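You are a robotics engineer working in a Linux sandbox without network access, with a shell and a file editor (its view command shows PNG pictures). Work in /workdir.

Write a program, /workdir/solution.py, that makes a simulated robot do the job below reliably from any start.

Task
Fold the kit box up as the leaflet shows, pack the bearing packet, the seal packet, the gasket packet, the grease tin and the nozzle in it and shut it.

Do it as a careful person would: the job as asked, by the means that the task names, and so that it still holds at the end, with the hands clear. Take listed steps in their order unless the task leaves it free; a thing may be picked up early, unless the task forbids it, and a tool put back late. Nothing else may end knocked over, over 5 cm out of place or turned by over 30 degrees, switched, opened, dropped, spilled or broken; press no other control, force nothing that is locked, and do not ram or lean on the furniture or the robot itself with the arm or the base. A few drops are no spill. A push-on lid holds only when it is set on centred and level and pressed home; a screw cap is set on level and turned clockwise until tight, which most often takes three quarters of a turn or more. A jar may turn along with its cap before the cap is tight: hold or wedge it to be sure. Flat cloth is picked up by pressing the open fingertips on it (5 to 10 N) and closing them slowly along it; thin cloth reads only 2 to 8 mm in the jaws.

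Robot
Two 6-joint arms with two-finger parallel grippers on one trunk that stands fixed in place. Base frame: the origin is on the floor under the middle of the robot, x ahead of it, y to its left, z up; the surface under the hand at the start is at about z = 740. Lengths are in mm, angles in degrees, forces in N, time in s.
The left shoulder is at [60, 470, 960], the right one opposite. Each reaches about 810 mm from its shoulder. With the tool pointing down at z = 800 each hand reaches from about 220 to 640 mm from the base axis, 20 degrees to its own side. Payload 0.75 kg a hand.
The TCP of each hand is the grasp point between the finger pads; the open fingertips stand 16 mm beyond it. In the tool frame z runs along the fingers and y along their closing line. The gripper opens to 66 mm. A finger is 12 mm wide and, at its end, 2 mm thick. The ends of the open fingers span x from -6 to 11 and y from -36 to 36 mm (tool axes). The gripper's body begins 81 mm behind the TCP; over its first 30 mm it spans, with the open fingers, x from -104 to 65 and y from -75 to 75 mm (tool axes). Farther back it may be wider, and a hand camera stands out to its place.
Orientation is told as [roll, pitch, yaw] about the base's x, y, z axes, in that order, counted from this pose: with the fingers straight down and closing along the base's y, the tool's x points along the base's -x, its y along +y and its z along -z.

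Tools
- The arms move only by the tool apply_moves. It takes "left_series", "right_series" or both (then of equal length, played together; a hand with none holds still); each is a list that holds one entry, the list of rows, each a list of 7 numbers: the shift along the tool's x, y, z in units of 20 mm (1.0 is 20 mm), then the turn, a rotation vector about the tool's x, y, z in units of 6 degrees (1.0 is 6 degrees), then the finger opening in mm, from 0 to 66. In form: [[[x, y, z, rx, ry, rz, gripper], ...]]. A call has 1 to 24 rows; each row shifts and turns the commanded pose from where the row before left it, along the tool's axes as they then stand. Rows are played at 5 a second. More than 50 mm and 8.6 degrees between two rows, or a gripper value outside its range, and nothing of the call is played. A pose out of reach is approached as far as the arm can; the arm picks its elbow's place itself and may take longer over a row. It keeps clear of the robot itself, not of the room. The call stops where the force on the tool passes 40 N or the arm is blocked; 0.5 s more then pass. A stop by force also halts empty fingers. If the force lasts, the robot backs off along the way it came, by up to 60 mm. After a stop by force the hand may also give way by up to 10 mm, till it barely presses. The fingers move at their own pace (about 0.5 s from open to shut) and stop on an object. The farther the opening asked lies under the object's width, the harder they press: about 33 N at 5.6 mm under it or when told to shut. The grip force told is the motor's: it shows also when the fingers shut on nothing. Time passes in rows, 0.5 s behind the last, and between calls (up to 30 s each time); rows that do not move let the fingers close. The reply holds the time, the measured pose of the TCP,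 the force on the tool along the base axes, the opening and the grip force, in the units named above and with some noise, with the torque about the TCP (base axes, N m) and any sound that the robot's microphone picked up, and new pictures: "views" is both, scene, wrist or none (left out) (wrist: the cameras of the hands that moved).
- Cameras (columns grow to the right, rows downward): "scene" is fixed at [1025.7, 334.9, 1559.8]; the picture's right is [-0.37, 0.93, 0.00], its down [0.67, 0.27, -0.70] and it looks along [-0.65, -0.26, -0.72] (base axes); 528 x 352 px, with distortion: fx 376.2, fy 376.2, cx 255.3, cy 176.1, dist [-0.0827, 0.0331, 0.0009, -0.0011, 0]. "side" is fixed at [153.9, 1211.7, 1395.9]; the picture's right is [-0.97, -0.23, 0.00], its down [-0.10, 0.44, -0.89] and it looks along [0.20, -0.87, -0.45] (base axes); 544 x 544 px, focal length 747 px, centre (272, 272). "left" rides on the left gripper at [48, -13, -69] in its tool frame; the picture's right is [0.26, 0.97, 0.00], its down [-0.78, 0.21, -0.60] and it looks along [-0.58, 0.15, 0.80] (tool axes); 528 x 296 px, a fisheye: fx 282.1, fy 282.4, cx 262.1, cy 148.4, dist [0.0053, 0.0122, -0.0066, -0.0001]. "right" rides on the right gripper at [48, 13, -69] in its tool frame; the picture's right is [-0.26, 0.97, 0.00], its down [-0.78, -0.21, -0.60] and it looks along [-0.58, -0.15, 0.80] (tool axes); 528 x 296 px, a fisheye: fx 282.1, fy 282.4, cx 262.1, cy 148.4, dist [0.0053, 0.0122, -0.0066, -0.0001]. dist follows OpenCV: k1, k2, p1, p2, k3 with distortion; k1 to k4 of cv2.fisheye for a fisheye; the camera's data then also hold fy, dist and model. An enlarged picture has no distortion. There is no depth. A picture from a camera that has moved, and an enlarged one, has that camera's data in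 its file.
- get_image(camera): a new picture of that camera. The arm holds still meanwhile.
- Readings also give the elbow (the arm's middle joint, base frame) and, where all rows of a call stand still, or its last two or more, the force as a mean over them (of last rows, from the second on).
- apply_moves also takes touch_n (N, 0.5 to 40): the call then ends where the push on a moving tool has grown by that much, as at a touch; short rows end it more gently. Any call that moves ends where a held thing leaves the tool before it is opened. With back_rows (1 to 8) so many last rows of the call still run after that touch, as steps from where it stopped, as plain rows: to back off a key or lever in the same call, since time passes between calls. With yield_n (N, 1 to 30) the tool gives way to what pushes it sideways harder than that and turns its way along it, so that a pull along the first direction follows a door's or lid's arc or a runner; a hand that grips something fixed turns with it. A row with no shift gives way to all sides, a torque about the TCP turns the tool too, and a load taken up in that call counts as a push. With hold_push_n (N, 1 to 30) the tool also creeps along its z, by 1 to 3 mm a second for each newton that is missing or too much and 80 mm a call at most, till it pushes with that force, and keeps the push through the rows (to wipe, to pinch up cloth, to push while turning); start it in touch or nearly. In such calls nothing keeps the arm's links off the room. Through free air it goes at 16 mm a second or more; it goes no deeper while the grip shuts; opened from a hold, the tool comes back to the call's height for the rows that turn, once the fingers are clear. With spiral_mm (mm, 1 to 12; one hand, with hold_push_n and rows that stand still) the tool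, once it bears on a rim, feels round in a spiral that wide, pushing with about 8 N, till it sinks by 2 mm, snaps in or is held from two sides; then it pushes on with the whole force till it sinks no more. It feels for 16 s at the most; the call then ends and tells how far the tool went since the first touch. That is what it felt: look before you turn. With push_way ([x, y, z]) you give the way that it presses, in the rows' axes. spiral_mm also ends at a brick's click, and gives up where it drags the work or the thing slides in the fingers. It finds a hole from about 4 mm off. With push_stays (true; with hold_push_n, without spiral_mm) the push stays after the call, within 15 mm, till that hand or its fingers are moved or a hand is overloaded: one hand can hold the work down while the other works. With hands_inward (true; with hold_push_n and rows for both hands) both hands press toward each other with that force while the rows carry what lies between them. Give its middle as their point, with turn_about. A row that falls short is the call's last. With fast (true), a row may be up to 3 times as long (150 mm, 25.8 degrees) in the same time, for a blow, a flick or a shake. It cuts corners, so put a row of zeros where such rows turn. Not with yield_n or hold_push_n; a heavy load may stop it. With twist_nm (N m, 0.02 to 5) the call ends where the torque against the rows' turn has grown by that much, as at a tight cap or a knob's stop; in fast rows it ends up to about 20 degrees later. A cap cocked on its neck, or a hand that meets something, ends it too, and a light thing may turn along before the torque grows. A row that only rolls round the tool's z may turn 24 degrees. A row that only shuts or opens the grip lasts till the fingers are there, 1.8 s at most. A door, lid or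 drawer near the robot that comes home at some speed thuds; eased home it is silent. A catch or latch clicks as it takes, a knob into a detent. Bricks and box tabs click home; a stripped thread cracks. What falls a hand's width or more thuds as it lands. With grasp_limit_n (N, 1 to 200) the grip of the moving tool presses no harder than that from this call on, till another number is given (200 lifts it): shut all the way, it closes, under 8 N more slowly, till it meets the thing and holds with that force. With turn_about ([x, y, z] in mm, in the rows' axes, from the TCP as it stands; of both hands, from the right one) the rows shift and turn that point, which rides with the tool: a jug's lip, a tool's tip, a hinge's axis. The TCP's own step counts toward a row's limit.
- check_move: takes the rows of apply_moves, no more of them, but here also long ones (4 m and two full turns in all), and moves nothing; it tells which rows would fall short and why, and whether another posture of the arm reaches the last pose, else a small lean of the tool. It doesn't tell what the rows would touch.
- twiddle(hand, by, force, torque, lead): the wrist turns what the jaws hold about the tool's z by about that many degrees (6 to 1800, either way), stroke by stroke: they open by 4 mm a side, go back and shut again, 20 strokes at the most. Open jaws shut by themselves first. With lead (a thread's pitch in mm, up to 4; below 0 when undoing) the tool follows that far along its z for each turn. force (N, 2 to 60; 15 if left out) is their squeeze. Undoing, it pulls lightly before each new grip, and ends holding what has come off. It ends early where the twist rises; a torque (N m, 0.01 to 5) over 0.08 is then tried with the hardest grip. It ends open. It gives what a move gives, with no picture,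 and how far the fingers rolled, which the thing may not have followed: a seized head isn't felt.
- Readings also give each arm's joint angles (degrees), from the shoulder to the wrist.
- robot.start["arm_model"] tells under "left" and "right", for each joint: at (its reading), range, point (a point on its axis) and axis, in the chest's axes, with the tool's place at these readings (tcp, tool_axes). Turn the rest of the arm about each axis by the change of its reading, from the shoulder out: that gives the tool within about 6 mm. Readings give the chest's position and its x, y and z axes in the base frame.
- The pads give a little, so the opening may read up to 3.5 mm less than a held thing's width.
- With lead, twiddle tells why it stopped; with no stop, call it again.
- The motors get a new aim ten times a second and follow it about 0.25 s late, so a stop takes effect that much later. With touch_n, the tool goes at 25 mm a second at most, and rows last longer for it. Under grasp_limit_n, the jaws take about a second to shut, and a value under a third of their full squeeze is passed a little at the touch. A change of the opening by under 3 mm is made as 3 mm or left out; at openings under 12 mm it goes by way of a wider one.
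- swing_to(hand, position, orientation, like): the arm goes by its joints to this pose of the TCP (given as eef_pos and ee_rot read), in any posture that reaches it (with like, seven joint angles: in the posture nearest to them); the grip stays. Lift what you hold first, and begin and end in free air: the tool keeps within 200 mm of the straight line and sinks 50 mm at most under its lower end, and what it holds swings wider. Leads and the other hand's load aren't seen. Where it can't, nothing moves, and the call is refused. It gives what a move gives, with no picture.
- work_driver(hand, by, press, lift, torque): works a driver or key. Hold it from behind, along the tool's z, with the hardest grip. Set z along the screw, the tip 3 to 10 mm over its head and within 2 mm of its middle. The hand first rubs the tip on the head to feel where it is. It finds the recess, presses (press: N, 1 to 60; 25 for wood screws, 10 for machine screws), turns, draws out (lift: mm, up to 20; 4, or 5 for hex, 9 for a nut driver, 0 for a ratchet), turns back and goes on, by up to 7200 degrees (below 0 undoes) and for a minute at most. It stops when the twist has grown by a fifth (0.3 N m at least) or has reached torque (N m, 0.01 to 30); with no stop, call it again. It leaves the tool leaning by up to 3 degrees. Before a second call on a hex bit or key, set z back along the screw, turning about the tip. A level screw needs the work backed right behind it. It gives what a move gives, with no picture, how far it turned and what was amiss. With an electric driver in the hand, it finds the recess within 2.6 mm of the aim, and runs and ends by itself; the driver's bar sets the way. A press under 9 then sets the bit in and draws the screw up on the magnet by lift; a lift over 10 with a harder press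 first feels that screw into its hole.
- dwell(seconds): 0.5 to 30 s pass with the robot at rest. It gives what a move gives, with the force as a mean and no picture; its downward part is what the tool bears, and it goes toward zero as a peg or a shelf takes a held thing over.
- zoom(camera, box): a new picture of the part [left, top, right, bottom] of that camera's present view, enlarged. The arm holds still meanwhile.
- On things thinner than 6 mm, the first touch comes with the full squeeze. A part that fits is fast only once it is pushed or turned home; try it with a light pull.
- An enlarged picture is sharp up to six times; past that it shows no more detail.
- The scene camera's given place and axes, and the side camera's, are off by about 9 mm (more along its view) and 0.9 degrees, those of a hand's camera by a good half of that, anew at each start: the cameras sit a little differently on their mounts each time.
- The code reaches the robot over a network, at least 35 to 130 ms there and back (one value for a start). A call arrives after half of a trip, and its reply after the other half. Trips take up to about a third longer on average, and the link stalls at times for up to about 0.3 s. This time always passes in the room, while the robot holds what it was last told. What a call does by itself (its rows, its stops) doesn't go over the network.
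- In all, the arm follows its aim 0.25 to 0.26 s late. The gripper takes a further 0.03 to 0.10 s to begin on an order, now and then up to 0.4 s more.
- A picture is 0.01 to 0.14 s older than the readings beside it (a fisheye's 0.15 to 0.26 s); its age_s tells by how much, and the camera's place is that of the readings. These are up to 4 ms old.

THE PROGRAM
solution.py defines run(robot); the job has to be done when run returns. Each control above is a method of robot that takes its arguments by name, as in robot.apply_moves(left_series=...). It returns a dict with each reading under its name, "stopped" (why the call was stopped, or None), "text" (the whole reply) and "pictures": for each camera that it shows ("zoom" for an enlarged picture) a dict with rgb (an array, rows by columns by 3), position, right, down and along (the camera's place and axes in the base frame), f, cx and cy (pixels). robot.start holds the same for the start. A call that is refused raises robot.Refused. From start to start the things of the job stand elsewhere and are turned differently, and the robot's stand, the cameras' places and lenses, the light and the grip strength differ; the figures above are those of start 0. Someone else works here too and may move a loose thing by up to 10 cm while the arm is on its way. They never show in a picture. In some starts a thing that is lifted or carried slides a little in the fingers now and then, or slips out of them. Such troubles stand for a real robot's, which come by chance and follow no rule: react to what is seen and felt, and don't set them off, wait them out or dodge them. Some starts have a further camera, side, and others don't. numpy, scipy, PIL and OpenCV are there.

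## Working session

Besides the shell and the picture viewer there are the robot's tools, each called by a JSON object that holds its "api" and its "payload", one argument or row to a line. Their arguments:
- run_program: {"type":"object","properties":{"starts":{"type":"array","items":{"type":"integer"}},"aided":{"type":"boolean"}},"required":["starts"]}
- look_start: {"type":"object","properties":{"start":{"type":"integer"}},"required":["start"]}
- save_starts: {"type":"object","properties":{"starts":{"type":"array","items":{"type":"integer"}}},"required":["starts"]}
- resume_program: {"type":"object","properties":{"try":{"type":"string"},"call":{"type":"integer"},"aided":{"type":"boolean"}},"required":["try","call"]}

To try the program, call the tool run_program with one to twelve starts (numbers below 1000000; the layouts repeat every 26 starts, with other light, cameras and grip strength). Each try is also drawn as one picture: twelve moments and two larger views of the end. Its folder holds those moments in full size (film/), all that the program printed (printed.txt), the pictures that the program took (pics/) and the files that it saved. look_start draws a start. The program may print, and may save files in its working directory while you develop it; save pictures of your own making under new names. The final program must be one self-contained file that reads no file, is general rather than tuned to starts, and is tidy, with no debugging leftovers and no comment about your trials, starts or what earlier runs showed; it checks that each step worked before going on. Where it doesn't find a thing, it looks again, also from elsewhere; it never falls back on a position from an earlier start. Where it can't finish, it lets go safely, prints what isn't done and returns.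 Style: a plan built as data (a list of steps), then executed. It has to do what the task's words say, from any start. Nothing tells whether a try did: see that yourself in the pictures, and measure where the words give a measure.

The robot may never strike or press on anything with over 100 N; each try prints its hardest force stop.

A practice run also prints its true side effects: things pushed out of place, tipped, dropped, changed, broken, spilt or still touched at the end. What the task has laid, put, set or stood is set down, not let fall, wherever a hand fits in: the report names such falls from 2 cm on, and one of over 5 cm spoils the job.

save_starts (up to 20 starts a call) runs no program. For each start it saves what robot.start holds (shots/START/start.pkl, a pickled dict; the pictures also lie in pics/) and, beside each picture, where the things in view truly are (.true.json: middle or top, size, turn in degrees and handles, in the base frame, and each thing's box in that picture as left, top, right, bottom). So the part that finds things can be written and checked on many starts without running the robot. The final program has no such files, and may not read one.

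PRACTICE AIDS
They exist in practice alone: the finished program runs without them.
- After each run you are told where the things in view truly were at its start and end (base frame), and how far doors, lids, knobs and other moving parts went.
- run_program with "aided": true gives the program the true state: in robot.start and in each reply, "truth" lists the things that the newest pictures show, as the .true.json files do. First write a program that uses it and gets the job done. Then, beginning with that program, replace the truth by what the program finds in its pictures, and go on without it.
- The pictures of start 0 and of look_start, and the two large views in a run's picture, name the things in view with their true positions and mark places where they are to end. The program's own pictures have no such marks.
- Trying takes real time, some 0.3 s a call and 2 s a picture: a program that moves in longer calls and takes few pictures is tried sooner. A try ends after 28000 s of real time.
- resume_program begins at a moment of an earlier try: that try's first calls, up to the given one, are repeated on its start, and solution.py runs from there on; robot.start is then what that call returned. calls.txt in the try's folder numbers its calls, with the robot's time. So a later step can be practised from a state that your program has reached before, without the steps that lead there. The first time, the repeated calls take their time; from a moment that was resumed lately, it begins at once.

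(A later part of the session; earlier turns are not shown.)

```bash
cd /workdir; cat dev/pack.py | grep -v '# dev$'
```

```text
# ---------------------------------------------------------------- handling the parts

SURVEY = [(400, 330, 0), (620, 330, -10), (420, 480, 20), (400, 170, -20), (420, 480, -60)]
CARRY = 38.0
GENTLE = 8.0


def arm_for(job, part):
    return job.rig.left if part.place[1] > 0 else job.rig.right


def survey(job, arm):
    """Pictures of the bench on this arm's side, one after the other; from other headings after a mishap."""
    job.make_way(arm)
    for x, y, heading in SURVEY:
        job.rig.travel(arm, look_pose(arm, vec(x, y * arm.sign, BENCH_Z), 400, heading - 20 * job.retrying, -8), 66, rest=1)
        job.surveys.append(Survey(*job.rig.picture(arm), arm.fingers))
        yield job.surveys[-1]


def find_parts(job, *names):
    """Look over the bench for these parts, or for all, first with the arm on whose side they were; closer at doubtful ones."""
    parts = [job.parts[name] for name in names or job.parts]
    scores = dict.fromkeys(parts, 0.4)

    def seek(view, part, middle, reach):
        score, place = view.find_part(part, middle, reach)
        if score > scores[part]:
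            scores[part], part.place = score, place

    for arm in sorted(job.rig.arms, key=lambda arm: bool(names) and arm is not arm_for(job, parts[0])):
        for view in survey(job, arm):
            for part in parts:
                if scores[part] < 0.88:
                    seek(view, part, vec(480, 320 * arm.sign), 280)
            if names and min(scores.values()) > 0.75:
                return
    for part in parts:
        if 0.4 < scores[part] < 0.7:
            arm = arm_for(job, part)
            job.make_way(arm)
            job.rig.travel(arm, look_pose(arm, vec(*part.place[:2], BENCH_Z), 270, -20, -8), 66, rest=1)
            seek(Survey(*job.rig.picture(arm), arm.fingers), part, part.place, 40)
    if min(scores.values()) <= 0.6:
        raise Failed(f"the {min(scores, key=scores.get).name} isn't to be seen")


def hover_pose(grasp, back=75):
    return grasp.shifted(grasp.R @ vec(20, 0, -back))


def opening_for(part, width):
    return min(width + 12, 66) if part.floor else 66


def grasps(job, arm, part):
    """The ways to take a part, the most upright and easy first: the tool's pose and the part's width between the fingers."""
    found, others = [], job.obstacles(part)
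    for heading, skew in ([(heading, 0) for heading in range(0, 360, 15)] if part.round else
                          [(heading, skew) for heading in range(0, 360, 90) for skew in (0, -12, 12, -24, 24)]):
        eye, width = turn(EZ, part.place[2] + heading + skew) @ EX, part.size[int(heading % 180 == 0)] + abs(skew) / 6
        for tilt in range(0, 55, 6):
            point = vec(*part.place[:2], BENCH_Z + part.floor + part.tips + tilt / 12) - eye * tilt / 12
            grasp = placed(point, tool_axes(leaning(-eye, tilt), eye), TIP)
            strain = arm.strain([grasp, hover_pose(grasp), grasp.shifted(CARRY * EZ)])
            if strain < 1.02:
                cramped = max(8 - clearance(grasp, opening_for(part, width), others), 0)
                found.append((tilt + 3 * abs(skew) * width / 40 + 8 * max(strain, 0.5) + 8 * cramped + 5 * (eye @ arm.away(point) + 1),
                              grasp, width))
                break
    if not found:
        raise Failed(f"the {part.name} is out of reach")
    return [entry[1:] for entry in sorted(found, key=lambda entry: entry[0])]


def tilt_of(pose):
    return np.degrees(np.arccos(np.clip(-pose.R[2, 2], -1, 1)))


def holds(arm, width):
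    return width - 9 < arm.width < width + 5 and arm.squeeze > 1.5


def come_to(job, arm, part, fits):
    """Bring the open hand over a part, looking at it on the way till it stays where it was seen. Gives the grasp and the width."""
    rig, looks = job.rig, 0
    for _ in range(8):
        choices = grasps(job, arm, part)
        grasp, width = next((choice for choice in choices if fits(*choice)), choices[0])
        if looks == 2:
            return grasp, width
        if looks:
            rig.travel(arm, hover_pose(grasp, part.size[2] + 18), 66, rest=1)
        else:
            rig.travel(arm, hover_pose(grasp), 66, rest=1)
        score, place = Survey(*rig.picture(arm), arm.fingers).find_part(part, part.place, 24 if looks else 120)
        if score > 0.72:
            looks, part.place = (looks + 1) * (np.linalg.norm(place[:2] - part.place[:2]) < 20), place
        elif looks:
            looks = 0
        else:
            find_parts(job, part.name)
            if arm_for(job, part) is not arm:
                break
    raise Failed(f"the {part.name} isn't where it was")


def take(job, arm, part, fits=lambda grasp, width: True):
    """Take a part by its sides; a grasp that 'fits' is preferred. Gives the tool's pose on it and the width held."""
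    rig = job.rig
    job.make_way(arm)
    if part.floor:
        grasp, width = grasps(job, arm, part)[0]
        rig.travel(arm, grasp.shifted(HOVER * EZ), opening_for(part, width))
    else:
        grasp, width = come_to(job, arm, part, fits)
    along, depth = grasp.R[:, 2], (part.size[2] - part.tips) / -grasp.R[2, 2]
    rig.move(arm, grasp.shifted(-(depth + 10) * along), pace=12)
    rig.settle(arm)
    rig.move(arm, grasp, pace=6, rest=2)
    if arm.pose().p[2] > grasp.p[2] + 8:
        raise Failed(f"a finger has come down on the {part.name}")
    rig.settle(arm, 1.2)
    grasp = arm.pose()
    rig.move(arm, arm.target(), 0, rest=3, grasp_limit_n=GENTLE)
    if not holds(arm, width):
        raise Failed(f"the {part.name} isn't between the fingers")
    return grasp, width


def carrying_way(job, arm, part, grasp, goal, vias):
    """Poses that take a held part to over 'goal' by way of level points, no higher than what it passes asks."""
    corners = np.array([grasp.p[:2], *vias, goal.p[:2]])
    lengths = np.r_[0, np.cumsum(np.linalg.norm(np.diff(corners, axis=0), axis=1))] + 1e-6 * np.arange(len(corners))
    spin = (turn_of(goal.R @ grasp.R.T), turn_of(goal.R @ grasp.R.T) * (1 - 360 / (np.linalg.norm(turn_of(goal.R @ grasp.R.T)) + 1e-6)))
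    others, radius, ways = job.obstacles(part), np.linalg.norm(part.shape[:, :2], axis=1).max(), []
    for rotation in spin:
        way, heights = [], []
        for share in np.linspace(0, 1, int(max(lengths[-1] / 15, np.linalg.norm(rotation) / 6)) + 2):
            spot = [np.interp(share * lengths[-1], lengths, corners[:, k]) for k in (0, 1)]
            pose = Pose(np.r_[spot, grasp.p[2]], turn_by(rotation * share) @ grasp.R)
            under = others[np.linalg.norm(others[:, :2] - spot, axis=1) < radius + 12, 2] - BENCH_Z + 17
            height = max([CARRY, *under])
            while clearance(pose.shifted(height * EZ), arm.width, others) < 8 and height < 200:
                height += 5
            way.append(pose)
            heights.append(height)
        heights = ndimage.maximum_filter1d(heights, 3)
        heights = np.minimum(np.maximum.accumulate(heights), np.maximum.accumulate(heights[::-1])[::-1])
        ways.append([within_reach(arm, pose.shifted(height * EZ)) for pose, height in zip(way, heights)])
    return min(ways, key=lambda way: max(arm.strain(way), 1.05) + len(way) / 1000)


def within_reach(arm, pose):
    """The pose, tipped outward about the fingertips as far as the reach asks."""
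    poses = [pose.about(pose(TIP), np.cross(arm.away(pose.p), EZ), tilt) for tilt in range(0, 21, 2)]
    return next((each for each in poses if arm.strain([each]) < 0.9), pose)


def carry(job, arm, part, grasp, width, goal, vias=()):
    """Take a held part to where the tool's pose is 'goal', set it down and let go; if the way is blocked, put it back."""
    rig, way, goal = job.rig, [grasp] + carrying_way(job, arm, part, grasp, goal, vias), within_reach(arm, goal)
    trouble, rig.carrying, part.lifted = None, True, True
    try:
        rig.move(arm, way[1:], pace=16)
        rig.settle(arm, 1.2)
    except Failed as stop:
        trouble, goal = stop, grasp
    finally:
        rig.carrying = False
    if not holds(arm, width):
        part.place[:2], part.floor, part.fallen = arm.pose().p[:2], 0.0, True
        raise Failed(f"the {part.name} has slipped from the fingers")
    if trouble:
        passed = int(np.argmin([np.linalg.norm(pose.p - arm.pose().p) for pose in way]))
        rig.move(arm, way[max(passed, 1):0:-1], pace=16)
    part.place = np.r_[(goal * grasp.inverse())(vec(*part.place[:2], BENCH_Z))[:2], part.place[2] + turn_of(goal.R @ grasp.R.T)[2]]
    rig.move(arm, goal.shifted(10 * EZ), pace=10)
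    rig.settle(arm, 1.5)
    rig.move(arm, goal, pace=4, rest=1)
    part.fallen = not holds(arm, width)
    rig.move(arm, arm.target(), min(width + 9, 66), rest=3)
    rig.move(arm, arm.target().shifted(-(part.size[2] + 40) * arm.target().R[:, 2]), pace=10)
    if trouble:
        raise trouble


def in_the_way(job, spot, margin=0.0):
    """Whether a part that stands here would be in the way of the box or of the hands that fold it."""
    point = vec(*spot[:2], BENCH_Z)
    x, y, _ = np.abs(Box(job.home).base().inverse()(point) + (0, 30, 0)) - margin
    if (x < 215 and y < 318) or (x < 130 and y < 375 and Box(job.home).base().inverse()(point)[1] < 0):
        return True
    outline = np.array(both_halves(sum(OUTLINE, [])), "f4")
    return any(cv2.pointPolygonTest(outline, tuple(box.base().inverse()(point)[:2]), True) > -55 - margin for box in way_home(job))


def free_spot(job, arm, part):
    """The nearest place for a part that is on bare bench, out of the way, in easy reach and apart from the others."""
    spots = [vec(x, y * arm.sign) for x in range(340, 581, 15) for y in range(300, 541, 15)]
    others = [other.place[:2] for other in job.parts.values() if other is not part]
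    for apart in (95, 75):
        for spot in sorted(spots, key=lambda spot: np.linalg.norm(spot - part.place[:2])):
            if (np.linalg.norm(spot - arm.shoulder[:2]) < 530 and min(np.linalg.norm(spot - other) for other in others) > apart
                    and not in_the_way(job, spot, 12)
                    and max(view.from_above(spot, 44, 4.0, 0, "bench")[0].mean() for view in job.surveys) > 0.93):
                return spot
    raise Failed(f"there is no free place for the {part.name}")


def set_aside(job, part):
    """Move a part to a free place."""
    arm = arm_for(job, part)
    free_spot(job, arm, part)
    grasp, width = take(job, arm, part)
    point, spot = vec(*part.place[:2], BENCH_Z), vec(*free_spot(job, arm, part), BENCH_Z)
    goals = [grasp.about(point, EZ, degrees).shifted(spot - point) for degrees in range(-90, 91, 10)]
    if tilt_of(grasp) < 4:
        goal = min(goals, key=lambda goal: max(arm.strain([goal]), 0.6) + (goal.R[:, 0] @ arm.away(spot)) / 10)
    else:
        goal = min(goals, key=lambda goal: max(arm.strain([goal]), 0.8) + np.linalg.norm(goal.minus(grasp)[3:]) / 200)
    carry(job, arm, part, grasp, width, goal)


def clear_bench(job):
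    """Move the parts that are in the way of the folding."""
    for _ in range(3):
        moving = [part for part in job.parts.values() if in_the_way(job, part.place)]
        if not moving:
            return
        for part in sorted(moving, key=lambda part: -abs(part.place[1])):
            set_aside(job, part)
        find_parts(job)
    raise Failed("the parts stay in the way")


def slot_of(job, part):
    return job.box.at(part.slot[0], part.slot[1] * job.box.flip, CARD)


def seen_in_box(job, arm, part, over=None):
    """Look from close above where the part was last, and at the whole box: whether the part stands inside. Notes its place."""
    box, shots = job.box, []
    if np.all(np.abs(box.base().inverse()(vec(*part.place[:2], BENCH_Z))[:2]) < 80):
        job.make_way(arm)
        job.rig.travel(arm, over or hover_pose(grasps(job, arm, part)[0][0]), 66, rest=2)
        shots.append((*job.rig.picture(arm), arm.fingers))
    shots += job.look(arm, 0)
    found = [Survey(*shot).find_part(part, box.at(0, 0), 80, CARD) for shot in shots]
    for score, place in sorted(found, key=lambda entry: -entry[0]):
        if score > 0.3 and score + 0.2 * (not part.fallen and np.linalg.norm(place[:2] - part.place[:2]) < 20) > 0.5:
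            others = [np.linalg.norm(other.place[:2] - place[:2]) for other in job.parts.values() if other is not part and other.floor]
            if min(others, default=99) > 28 and np.all(np.abs(box.base().inverse()(vec(*place[:2], BENCH_Z))[:2]) < (68, 60)):
                part.place, part.floor = place, CARD
                return True
    return False


def pack(job, name):
    """Set a part down in its place in the box, and see that it stands there."""
    part, box = job.parts[name], job.box
    if part.lifted and job.retrying and seen_in_box(job, job.fore, part):
        arm = job.fore
        grasp, width = grasps(job, arm, part)[0]
        if not part.fallen or clearance(grasp, opening_for(part, width), job.obstacles(part)) < -1:
            return
    else:
        part.floor = 0.0
        centre_tray(job)
        arm = arm_for(job, part)
        if tilt_of(grasps(job, arm, part)[0][0]) > 7:
            set_aside(job, part)
    grasp, width = take(job, arm, part, lambda grasp, width: tilt_of(grasp) < 7 and width == part.size[1])
    point, slot = vec(*part.place[:2], BENCH_Z + part.floor), slot_of(job, part)
    eye = box.way(0, arm.sign * box.flip) if part.round else box.way(-1, 0)
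    spin = np.degrees(np.arctan2(eye[1], eye[0]) - np.arctan2(grasp.R[1, 0], grasp.R[0, 0]))
    x, y, _ = box.base().inverse()(point)
    vias = [box.at(150, via)[:2] for via, needed in ((-360, y < -200 and x < 145), (-110, y < -130)) if needed]
    carry(job, arm, part, grasp, width, grasp.about(point, EZ, spin).shifted(slot - point), vias)
    if not seen_in_box(job, arm, part, arm.target()):
        raise Failed(f"the {name} isn't in the box")
```

```bash
cd /workdir; ls; cat dev/final.sh; wc -l dev/*.py; grep -n "misses" dev/calib.py; awk 'length>140{print FILENAME": "FNR": "length}' dev/*.py
```

```text
__pycache__
dev
old
pics
runs
shots
solution.py
start0
tmp
#!/bin/bash
# builds the tidy program: all parts but devkit, without the lines marked '# dev'
cd /workdir; cat dev/head.py dev/core.py dev/box.py dev/vision.py dev/track.py dev/parts.py dev/job.py dev/calib.py dev/fold.py dev/pack.py dev/plan.py | grep -v '# dev$' > solution.py; python3 -m py_compile solution.py
    68 dev/box.py
    67 dev/calib.py
   389 dev/core.py
    87 dev/devkit.py
   782 dev/fold.py
     6 dev/head.py
    93 dev/job.py
   291 dev/pack.py
   126 dev/parts.py
    65 dev/plan.py
   203 dev/track.py
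   204 dev/vision.py
  2381 total
59:                place, misses = solve_errors(rig.arms, place, looks, fingers)
65:        log(arm.name, place, arm.errors[:12].round(1).tolist(), misses.std().round(2), round(arm.cast, 2))  # dev
dev/devkit.py: 9: 154
dev/devkit.py: 13: 199
dev/devkit.py: 22: 150
dev/devkit.py: 31: 141
dev/devkit.py: 33: 191
dev/devkit.py: 37: 197
dev/devkit.py: 39: 303
dev/devkit.py: 43: 143
dev/devkit.py: 45: 196
dev/devkit.py: 47: 147
dev/devkit.py: 52: 229
dev/devkit.py: 55: 322
dev/devkit.py: 60: 218
dev/devkit.py: 61: 141
dev/devkit.py: 74: 145
dev/fold.py: 552: 143
dev/parts.py: 108: 153
dev/plan.py: 53: 168
dev/track.py: 68: 144
```

```bash
cd /workdir; cat dev/head.py dev/core.py
```

```text
"""Fold the kit box, pack the five parts in it and shut it.

The hands' cameras follow the box as a model of hinged panels, and the flat blank serves to learn the arms' errors.
Folded card springs back, so each crease is bent past its place first. PLAN, at the end, lists the steps;
each one looks at its result and is tried again after a mishap."""

import re

import cv2
import numpy as np
from scipy import ndimage
from scipy.optimize import least_squares
from scipy.spatial.transform import Rotation

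# ---------------------------------------------------------------- geometry

EX, EY, EZ = np.eye(3)
DOWN = np.diag([-1.0, 1.0, -1.0])
MIRROR = np.diag([1.0, -1.0, 1.0])
BENCH_Z = 740.0


class Failed(Exception):
    """A step that could not be done."""


class Stopped(Failed):
    """A move that the robot broke off."""


def vec(*values):
    return np.array(values, float)


def unit(v):
    v = np.asarray(v, float)
    return v / np.linalg.norm(v)


def turn_by(rotvec):
    """Rotation matrix of a rotation vector in degrees."""
    return cv2.Rodrigues(np.radians(np.asarray(rotvec, float)))[0]


def turn(axis, degrees):
    return turn_by(np.asarray(axis, float) * degrees)


def turn_of(matrix):
    """Rotation vector in degrees of a rotation matrix."""
    return np.degrees(Rotation.from_matrix(matrix).as_rotvec())


def wrap(degrees):
    return (degrees + 180.0) % 360.0 - 180.0


def cos_sin(degrees):
    return np.cos(np.radians(degrees)), np.sin(np.radians(degrees))


def tool_axes(along, eye):
    """Tool orientation with the fingers along one direction and the camera's side toward another."""
    z = unit(along)
    x = unit(eye - z * np.dot(eye, z))
    return np.column_stack([x, np.cross(z, x), z])


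def leaning(toward, degrees):
    """The fingers' direction: down, but pointing by some degrees toward a level direction."""
    c, s = cos_sin(degrees)
    return s * unit(toward) - c * EZ


class Pose:
    """A rigid frame: origin p and axes R (columns)."""

    def __init__(self, p, R):
        self.p, self.R = np.asarray(p, float), R

    def __mul__(self, other):
        return Pose(self.p + self.R @ other.p, self.R @ other.R)

    def __call__(self, points):
        return np.asarray(points, float) @ self.R.T + self.p

    def inverse(self):
        return Pose(-self.R.T @ self.p, self.R.T)

    def shifted(self, shift):
        return Pose(self.p + shift, self.R)

    def nudged(self, six):
        """Shifted, and turned about its own origin, along the outer axes."""
        return Pose(self.p + six[:3], turn_by(six[3:]) @ self.R)

    def minus(self, other):
        return np.r_[self.p - other.p, turn_of(self.R @ other.R.T)]

    def about(self, point, axis, degrees):
        R = turn(axis, degrees)
        return Pose(point + R @ (self.p - point), R @ self.R)


def on_bench(x, y, yaw):
    return Pose([x, y, BENCH_Z], turn(EZ, yaw))


def placed(point, R, spot):
    """The tool pose of orientation R that has the tool's own point 'spot' at 'point'."""
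    return Pose(np.asarray(point, float) - R @ spot, R)


# ---------------------------------------------------------------- the arms

SHOULDER = vec(60, -470, 960)
FLANGE = turn(EY, -90) @ DOWN
JOINT_LOW = vec(-170, -95, 22, -170, -100, -170)
JOINT_HIGH = vec(170, 70, 174, 170, 121, 170)
JOINT_FRICTION = vec(0.26, 0.75, 0.54, 0.27, 0.16, 0.42)
JOINT_STIFFNESS = vec(0.75, 4.6, 3.96, 1.36, 0.65, 0.18)
JOINT_PACE = vec(4, 4, 5, 7, 6, 7)
TIP = vec(3.3, 0, 16)
NO_PUSH = np.zeros(3)
USUAL_CAST = 0.38


def forward(hand, q):
    waist = turn(EZ, q[0])
    forearm = waist @ turn(EY, q[1] + q[2] - 90)
    wrist = SHOULDER + waist @ turn(EY, q[1]) @ vec(60, 0, 300) + 300 * forearm[:, 0]
    R = forearm @ turn(EX, q[3]) @ turn(EY, q[4]) @ turn(EX, q[5]) @ FLANGE
    p = wrist + 200 * R[:, 2]
    return Pose(p, R) if hand == "right" else Pose(MIRROR @ p, MIRROR @ R @ MIRROR)


def inverse(hand, pose, near=None):
    """Joint angles for a tool pose, the wrist as near to 'near' as can be; None out of reach."""
    p, R = (pose.p, pose.R) if hand == "right" else (MIRROR @ pose.p, MIRROR @ pose.R @ MIRROR)
    wrist = p - 200 * R[:, 2] - SHOULDER
    upper, span = np.hypot(60, 300), np.linalg.norm(wrist)
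    if not 60 < span < upper + 299:
        return None
    lift = np.degrees(np.arcsin(wrist[2] / span) + np.arccos((upper**2 + span**2 - 9e4) / (2 * upper * span)))
    bend = np.degrees(np.arccos((upper**2 + 9e4 - span**2) / (600 * upper)))
    q = [np.degrees(np.arctan2(wrist[1], wrist[0])), 78.69 - lift, 191.31 - bend]
    M = (turn(EZ, q[0]) @ turn(EY, q[1] + q[2] - 90)).T @ R @ FLANGE.T
    roll, pitch, spin = np.degrees([np.arctan2(M[1, 0], -M[2, 0]), np.arccos(np.clip(M[0, 0], -1, 1)),
                                    np.arctan2(M[0, 1], M[0, 2])])
    ways = [np.r_[q, roll, pitch, spin], np.r_[q, wrap(roll + 180), -pitch, wrap(spin + 180)]]
    return min(ways, key=lambda way: abs(way[3] - (0 if near is None else near[3])))


def sag(q):
    """How far the joints hang behind their command under the arm's weight."""
    upper = 0.306 * np.sin(np.radians(q[1] + 11.3))
    fore = 0.3 * np.cos(np.radians(q[1] + q[2] - 90))
    hand = 0.2 * forward("right", np.r_[0, q[1:]]).R[0, 2]
    return vec(0, 0.13 + 3.83 * upper + 0.59 * fore + 0.56 * hand, -0.26 + 2.93 * fore + 1.2 * hand, 0, 0, 0)


def give(hand, q, force):
    """How far the joints give way while the fingertips push with a force."""
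    here = forward(hand, q)(TIP)
    levers = np.array([forward(hand, q + 0.01 * e)(TIP) - here for e in np.eye(6)]) / np.radians(0.01) / 1000
    return levers @ force / JOINT_STIFFNESS


def clearance(pose, opening, points):
    """How far the hand stays from some points, and its body from the bench."""
    x, y, z = pose.inverse()(points).T
    up = TIP[2] - z
    fingers = np.max([-up, -1.6 - 0.36 * up - x, x - 8.2 - 0.2 * up, np.abs(y) - opening / 2 - 2 - 0.445 * up, up - 100], 0)
    body = np.max([z + 75, -230 - z, -104 - x, x - 68, np.abs(y) - 75], 0)
    corners = pose([(-104, 75, -81), (-104, -75, -81), (68, 75, -75), (68, -75, -75)])
    return min(fingers.min(), body.min(), corners[:, 2].min() - BENCH_Z)


class Arm:
    """One arm: what it reads, what it has been told, and the errors that calibration has found in it."""

    def __init__(self, name):
        self.name = name
        self.sign = 1 if name == "left" else -1
        self.shoulder = SHOULDER * (1, -self.sign, 1)
        self.errors = np.zeros(18)
        self.side = np.zeros(6)
        self.trim = np.zeros(6)
        self.grip = self.width = 66.0
        self.push = NO_PUSH
        self.cast = USUAL_CAST
        self.lost = True
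        self.reading = self.goal = self.command = self.squeeze = self.fingers = None

    def read(self, reply):
        q = np.delete(np.array(reply[self.name + "_joint angles"], float), 2)
        told = Pose(reply[self.name + "_eef_pos"],
                    Rotation.from_euler("xyz", reply[self.name + "_ee_rot"], degrees=True).as_matrix() @ DOWN)
        here = forward(self.name, q)
        weight = vec(10, 10, 10, 20, 20, 20)
        slopes = np.column_stack([forward(self.name, q + 0.01 * e).minus(here) * 100 * weight for e in np.eye(6)])
        self.reading = q + np.linalg.solve(slopes.T @ slopes + 400 * np.eye(6), slopes.T @ (told.minus(here) * weight))
        self.width = reply[self.name + "_width"]
        self.squeeze = reply[self.name + "_gripper_force"]
        self.force = np.array(reply[self.name + "_wrist_force"], float)  # dev

    def joints(self):
        return self.reading + self.errors[:6] - self.errors[12:] * self.side

    def pose(self):
        """Where the tool truly is."""
        return forward(self.name, self.joints())

    def target(self):
        """Where the tool was last sent."""
        return forward(self.name, self.goal)

    def eased(self):
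        """Where the tool was last sent, but level with that wherever the work has held it."""
        return Pose(np.r_[self.pose().p[:2], self.target().p[2]], self.target().R)

    def away(self, point):
        """The level direction from the shoulder to a point."""
        return unit(np.r_[point[:2] - self.shoulder[:2], 0])

    def mount(self, errors=None):
        """The hand camera in the tool frame."""
        s = self.sign
        along = unit(vec(-0.577, 0.153 * s, 0.802))
        right = unit(np.cross(along, EZ)) * (1 if np.cross(along, EZ)[1] > 0 else -1)
        nominal = Pose([48, -13 * s, -69], np.column_stack([right, np.cross(along, right), along]))
        return nominal.nudged((self.errors if errors is None else errors)[6:12])

    def solve(self, pose, near=None):
        q = inverse(self.name, pose, self.goal if near is None else near)
        if q is None or np.any(q - self.errors[:6] < JOINT_LOW) or np.any(q - self.errors[:6] > JOINT_HIGH):
            return None
        return q

    def strain(self, poses):
        """How near a way comes to the end of the reach, a straight wrist or a joint's stop: 0 is far, 1 is close."""
        q, worst = np.zeros(6), 0.0
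        for pose in poses:
            q = self.solve(pose, q)
            if q is None:
                return 9.0
            reach = np.linalg.norm(pose.p - 200 * pose.R[:, 2] - self.shoulder)
            worst = max(worst, (reach - 565) / 35, (q[1] - 64.5) / 4, (32 - q[4]) / 20, (abs(q[5]) - 130) / 35, (abs(q[3]) - 70) / 50)
        return worst

    def rows_to(self, q, grip, push=NO_PUSH):
        """Rows that bring the joints truly to q: the command leads by the sag, the play, the friction and the push."""
        self.side = np.clip(self.side + (q - self.goal) / 0.06, -1, 1)
        self.goal, self.grip, self.push = q, grip, push
        lead = (JOINT_FRICTION + self.errors[12:]) * self.side - sag(q) + self.trim
        if np.any(push):
            lead = lead + give(self.name, q, push)
        aim = forward(self.name, q - self.errors[:6] + lead)
        shift, spin = aim.p - self.command.p, turn_of(self.command.R.T @ aim.R)
        count = max(1, int(np.ceil(max(np.linalg.norm(shift) / 49, np.linalg.norm(spin) / 8.5))))
        rows = []
        for i in range(count):
            axes = self.command.R @ turn_by(spin * i / count)
            rows.append([float(v) for v in np.r_[axes.T @ shift / count / 20, spin / count / 6, grip]])
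        self.command = aim
        return rows


class Rig:
    """Both arms, moved in true coordinates."""

    def __init__(self, robot, obstacles):
        self.robot, self.obstacles = robot, obstacles
        self.left, self.right = self.arms = Arm("left"), Arm("right")
        self.heard, self.carrying = "", False
        self.take(robot.start)

    def take(self, reply):
        self.reply = reply
        self.heard += reply["text"]
        for arm in self.arms:
            arm.read(reply)

    def swing(self, arm, pose):
        """Go through free air to a pose; this also fixes the command, which rows can only shift."""
        q, before = arm.solve(pose, np.zeros(6)), arm.joints()
        if q is None:
            raise Failed(f"the {arm.name} hand can't reach {pose.p.round()}")
        arm.command = forward(arm.name, q - arm.errors[:6] - sag(q))
        orientation = Rotation.from_matrix(arm.command.R @ DOWN).as_euler("xyz", degrees=True)
        self.take(self.robot.swing_to(hand=arm.name, position=arm.command.p.tolist(), orientation=orientation.tolist(),
                                      like=np.insert(q, 2, 0).tolist()))
        arm.side, arm.trim, arm.push, arm.lost = np.sign(q - before), np.zeros(6), NO_PUSH, False
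        arm.goal = arm.joints()

    def play(self, tracks, rest=0, **options):
        """Play {arm: [(joint angles, opening, push), ...]}, a row each, both arms in step; False if a row fell short.

        Card that springs out of the fingers stops the robot as a lost load would; then the rest is played anew."""
        series, stages = {arm: [] for arm in tracks}, []
        for i in range(max(map(len, tracks.values())) + rest):
            steps = {arm: arm.rows_to(*track[min(i, len(track) - 1)]) for arm, track in tracks.items()}
            stages += [i] * max(map(len, steps.values()))
            for arm, rows in steps.items():
                series[arm] += rows + [[0.0] * 6 + [arm.grip]] * (len(stages) - len(series[arm]) - len(rows))
        for i in range(0, len(stages), 24):
            self.take(self.robot.apply_moves(**{arm.name + "_series": [rows[i:i + 24]] for arm, rows in series.items()},
                                             **options))
            stop = self.reply["stopped"]
            if stop or "out of reach" in self.reply["text"]:
                pushing = {arm: [(arm.goal, arm.grip, arm.push)] for arm in self.arms if np.any(arm.push)}
                for arm in self.arms if stop else tracks:
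                    arm.goal, arm.push, arm.lost = arm.joints(), NO_PUSH, True
                    arm.command = forward(arm.name, arm.reading - sag(arm.goal))
                if not stop:
                    return False
                if self.carrying or "left the tool" not in stop:
                    raise Stopped(stop)
                row = re.search(r"row (\d+)", stop)
                done = stages[min(i + (int(row.group(1)) if row else 24), len(stages)) - 1]
                return self.play({**pushing, **{arm: track[min(done, len(track) - 1):] for arm, track in tracks.items()}},
                                 max(rest, 1), **options)
        return True

    def line(self, arm, poses, grip=None, pace=20.0, spin=6.0, push=NO_PUSH):
        """The track along straight lines through poses, at so many mm and degrees a row."""
        track, here, q, pushed = [], arm.target(), arm.goal, arm.push
        grips = grip if isinstance(grip, list) else [arm.grip if grip is None else grip] * len(poses)
        for pose, opening, force in zip(poses, grips, push if isinstance(push, list) else [push] * len(poses)):
            step = pose.minus(here)
            count = max(1, int(np.ceil(max(np.linalg.norm(step[:3]) / pace, np.linalg.norm(step[3:]) / spin,
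                                           np.linalg.norm(force - pushed) / 3) - 0.01)))
            for i in range(1, count + 1):
                q = arm.solve(here.nudged(step * i / count), q)
                if q is None:
                    raise Failed(f"the {arm.name} hand can't reach {pose.p.round()}")
                track.append((q, float(opening), pushed + (force - pushed) * i / count))
            here, pushed = pose, force
        return track

    @staticmethod
    def arc(arm, start, end):
        """Joint angles from 'start' to 'end', a row each, all joints turning evenly."""
        way = [forward(arm.name, q) for q in np.linspace(start, end, 13)]
        steps = 12 * np.array([b.minus(a) for a, b in zip(way, way[1:])])
        count = np.ceil(max(np.max(np.abs(end - start) / JOINT_PACE), np.linalg.norm(steps[:, :3], axis=1).max() / 38,
                            np.linalg.norm(steps[:, 3:], axis=1).max() / 7.5, 1))
        return list(np.linspace(start, end, int(count) + 1))

    def move(self, arm, poses, grip=None, pace=20.0, spin=6.0, push=NO_PUSH, **options):
        return self.play({arm: self.line(arm, poses if isinstance(poses, list) else [poses], grip, pace, spin, push)}, **options)

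    def travel(self, arm, pose, grip=None, rest=0):
        """Go to a pose through free air, by way of higher places where something is between."""
        if arm.lost:
            try:
                self.swing(arm, arm.pose().shifted(15 * EZ))
            except (Failed, self.robot.Refused):
                pass
        grip, points, start = arm.grip if grip is None else float(grip), self.obstacles(), arm.target()
        end, best = arm.solve(pose, np.zeros(6)), (-np.inf, None)
        if end is None:
            raise Failed(f"the {arm.name} hand can't reach {pose.p.round()}")
        for level in min(start.p[2], pose.p[2]) + vec(0, 30, 60, 95, 130, 170):
            a, b = (arm.solve(each.shifted((level - each.p[2]) * EZ), q) if level > each.p[2] else q
                    for each, q in ((start, arm.goal), (pose, end)))
            if a is not None and b is not None:
                across = self.arc(arm, a, b)
                room = min(min(clearance(each, max(grip, arm.grip), points), each(TIP)[2] - BENCH_Z - 10)
                           for each in (forward(arm.name, q) for q in across))
                if room > best[0]:
                    best = room, ((self.arc(arm, arm.goal, a)[1:] if a is not arm.goal else []) + across
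                                  + (self.arc(arm, b, end) if b is not end else []))
                if room > 15:
                    break
        if best[0] < 8: log("   tight travel", arm.name, round(best[0]), start.p, pose.p)  # dev
        arm.trim = np.zeros(6)
        return self.play({arm: [(q, grip, NO_PUSH) for q in best[1]]}, rest)

    def picture(self, arm):
        """A picture of a hand's camera, and where that camera truly is."""
        picture = dict(self.robot.get_image(camera=arm.name)["pictures"][arm.name], cast=arm.cast)
        keep_shot(self, arm, picture)  # dev
        return picture, arm.pose() * arm.mount()

    def settle(self, arm, within=0.8):
        """In free air, take out what the joints still miss of their goal."""
        for _ in range(3):
            if np.linalg.norm(arm.pose().p - arm.target().p) < within:
                return
            miss = arm.goal - arm.reading - arm.errors[:6] + arm.errors[12:] * arm.side
            goal, arm.goal = arm.goal, arm.goal - miss
            arm.trim += np.where(np.abs(miss) > 0.12, miss, miss * (miss * arm.side > 0))
            arm.goal = np.where(np.abs(miss) > 0.12, arm.goal, goal)
            self.play({arm: [(goal, arm.grip)]}, rest=1)
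```

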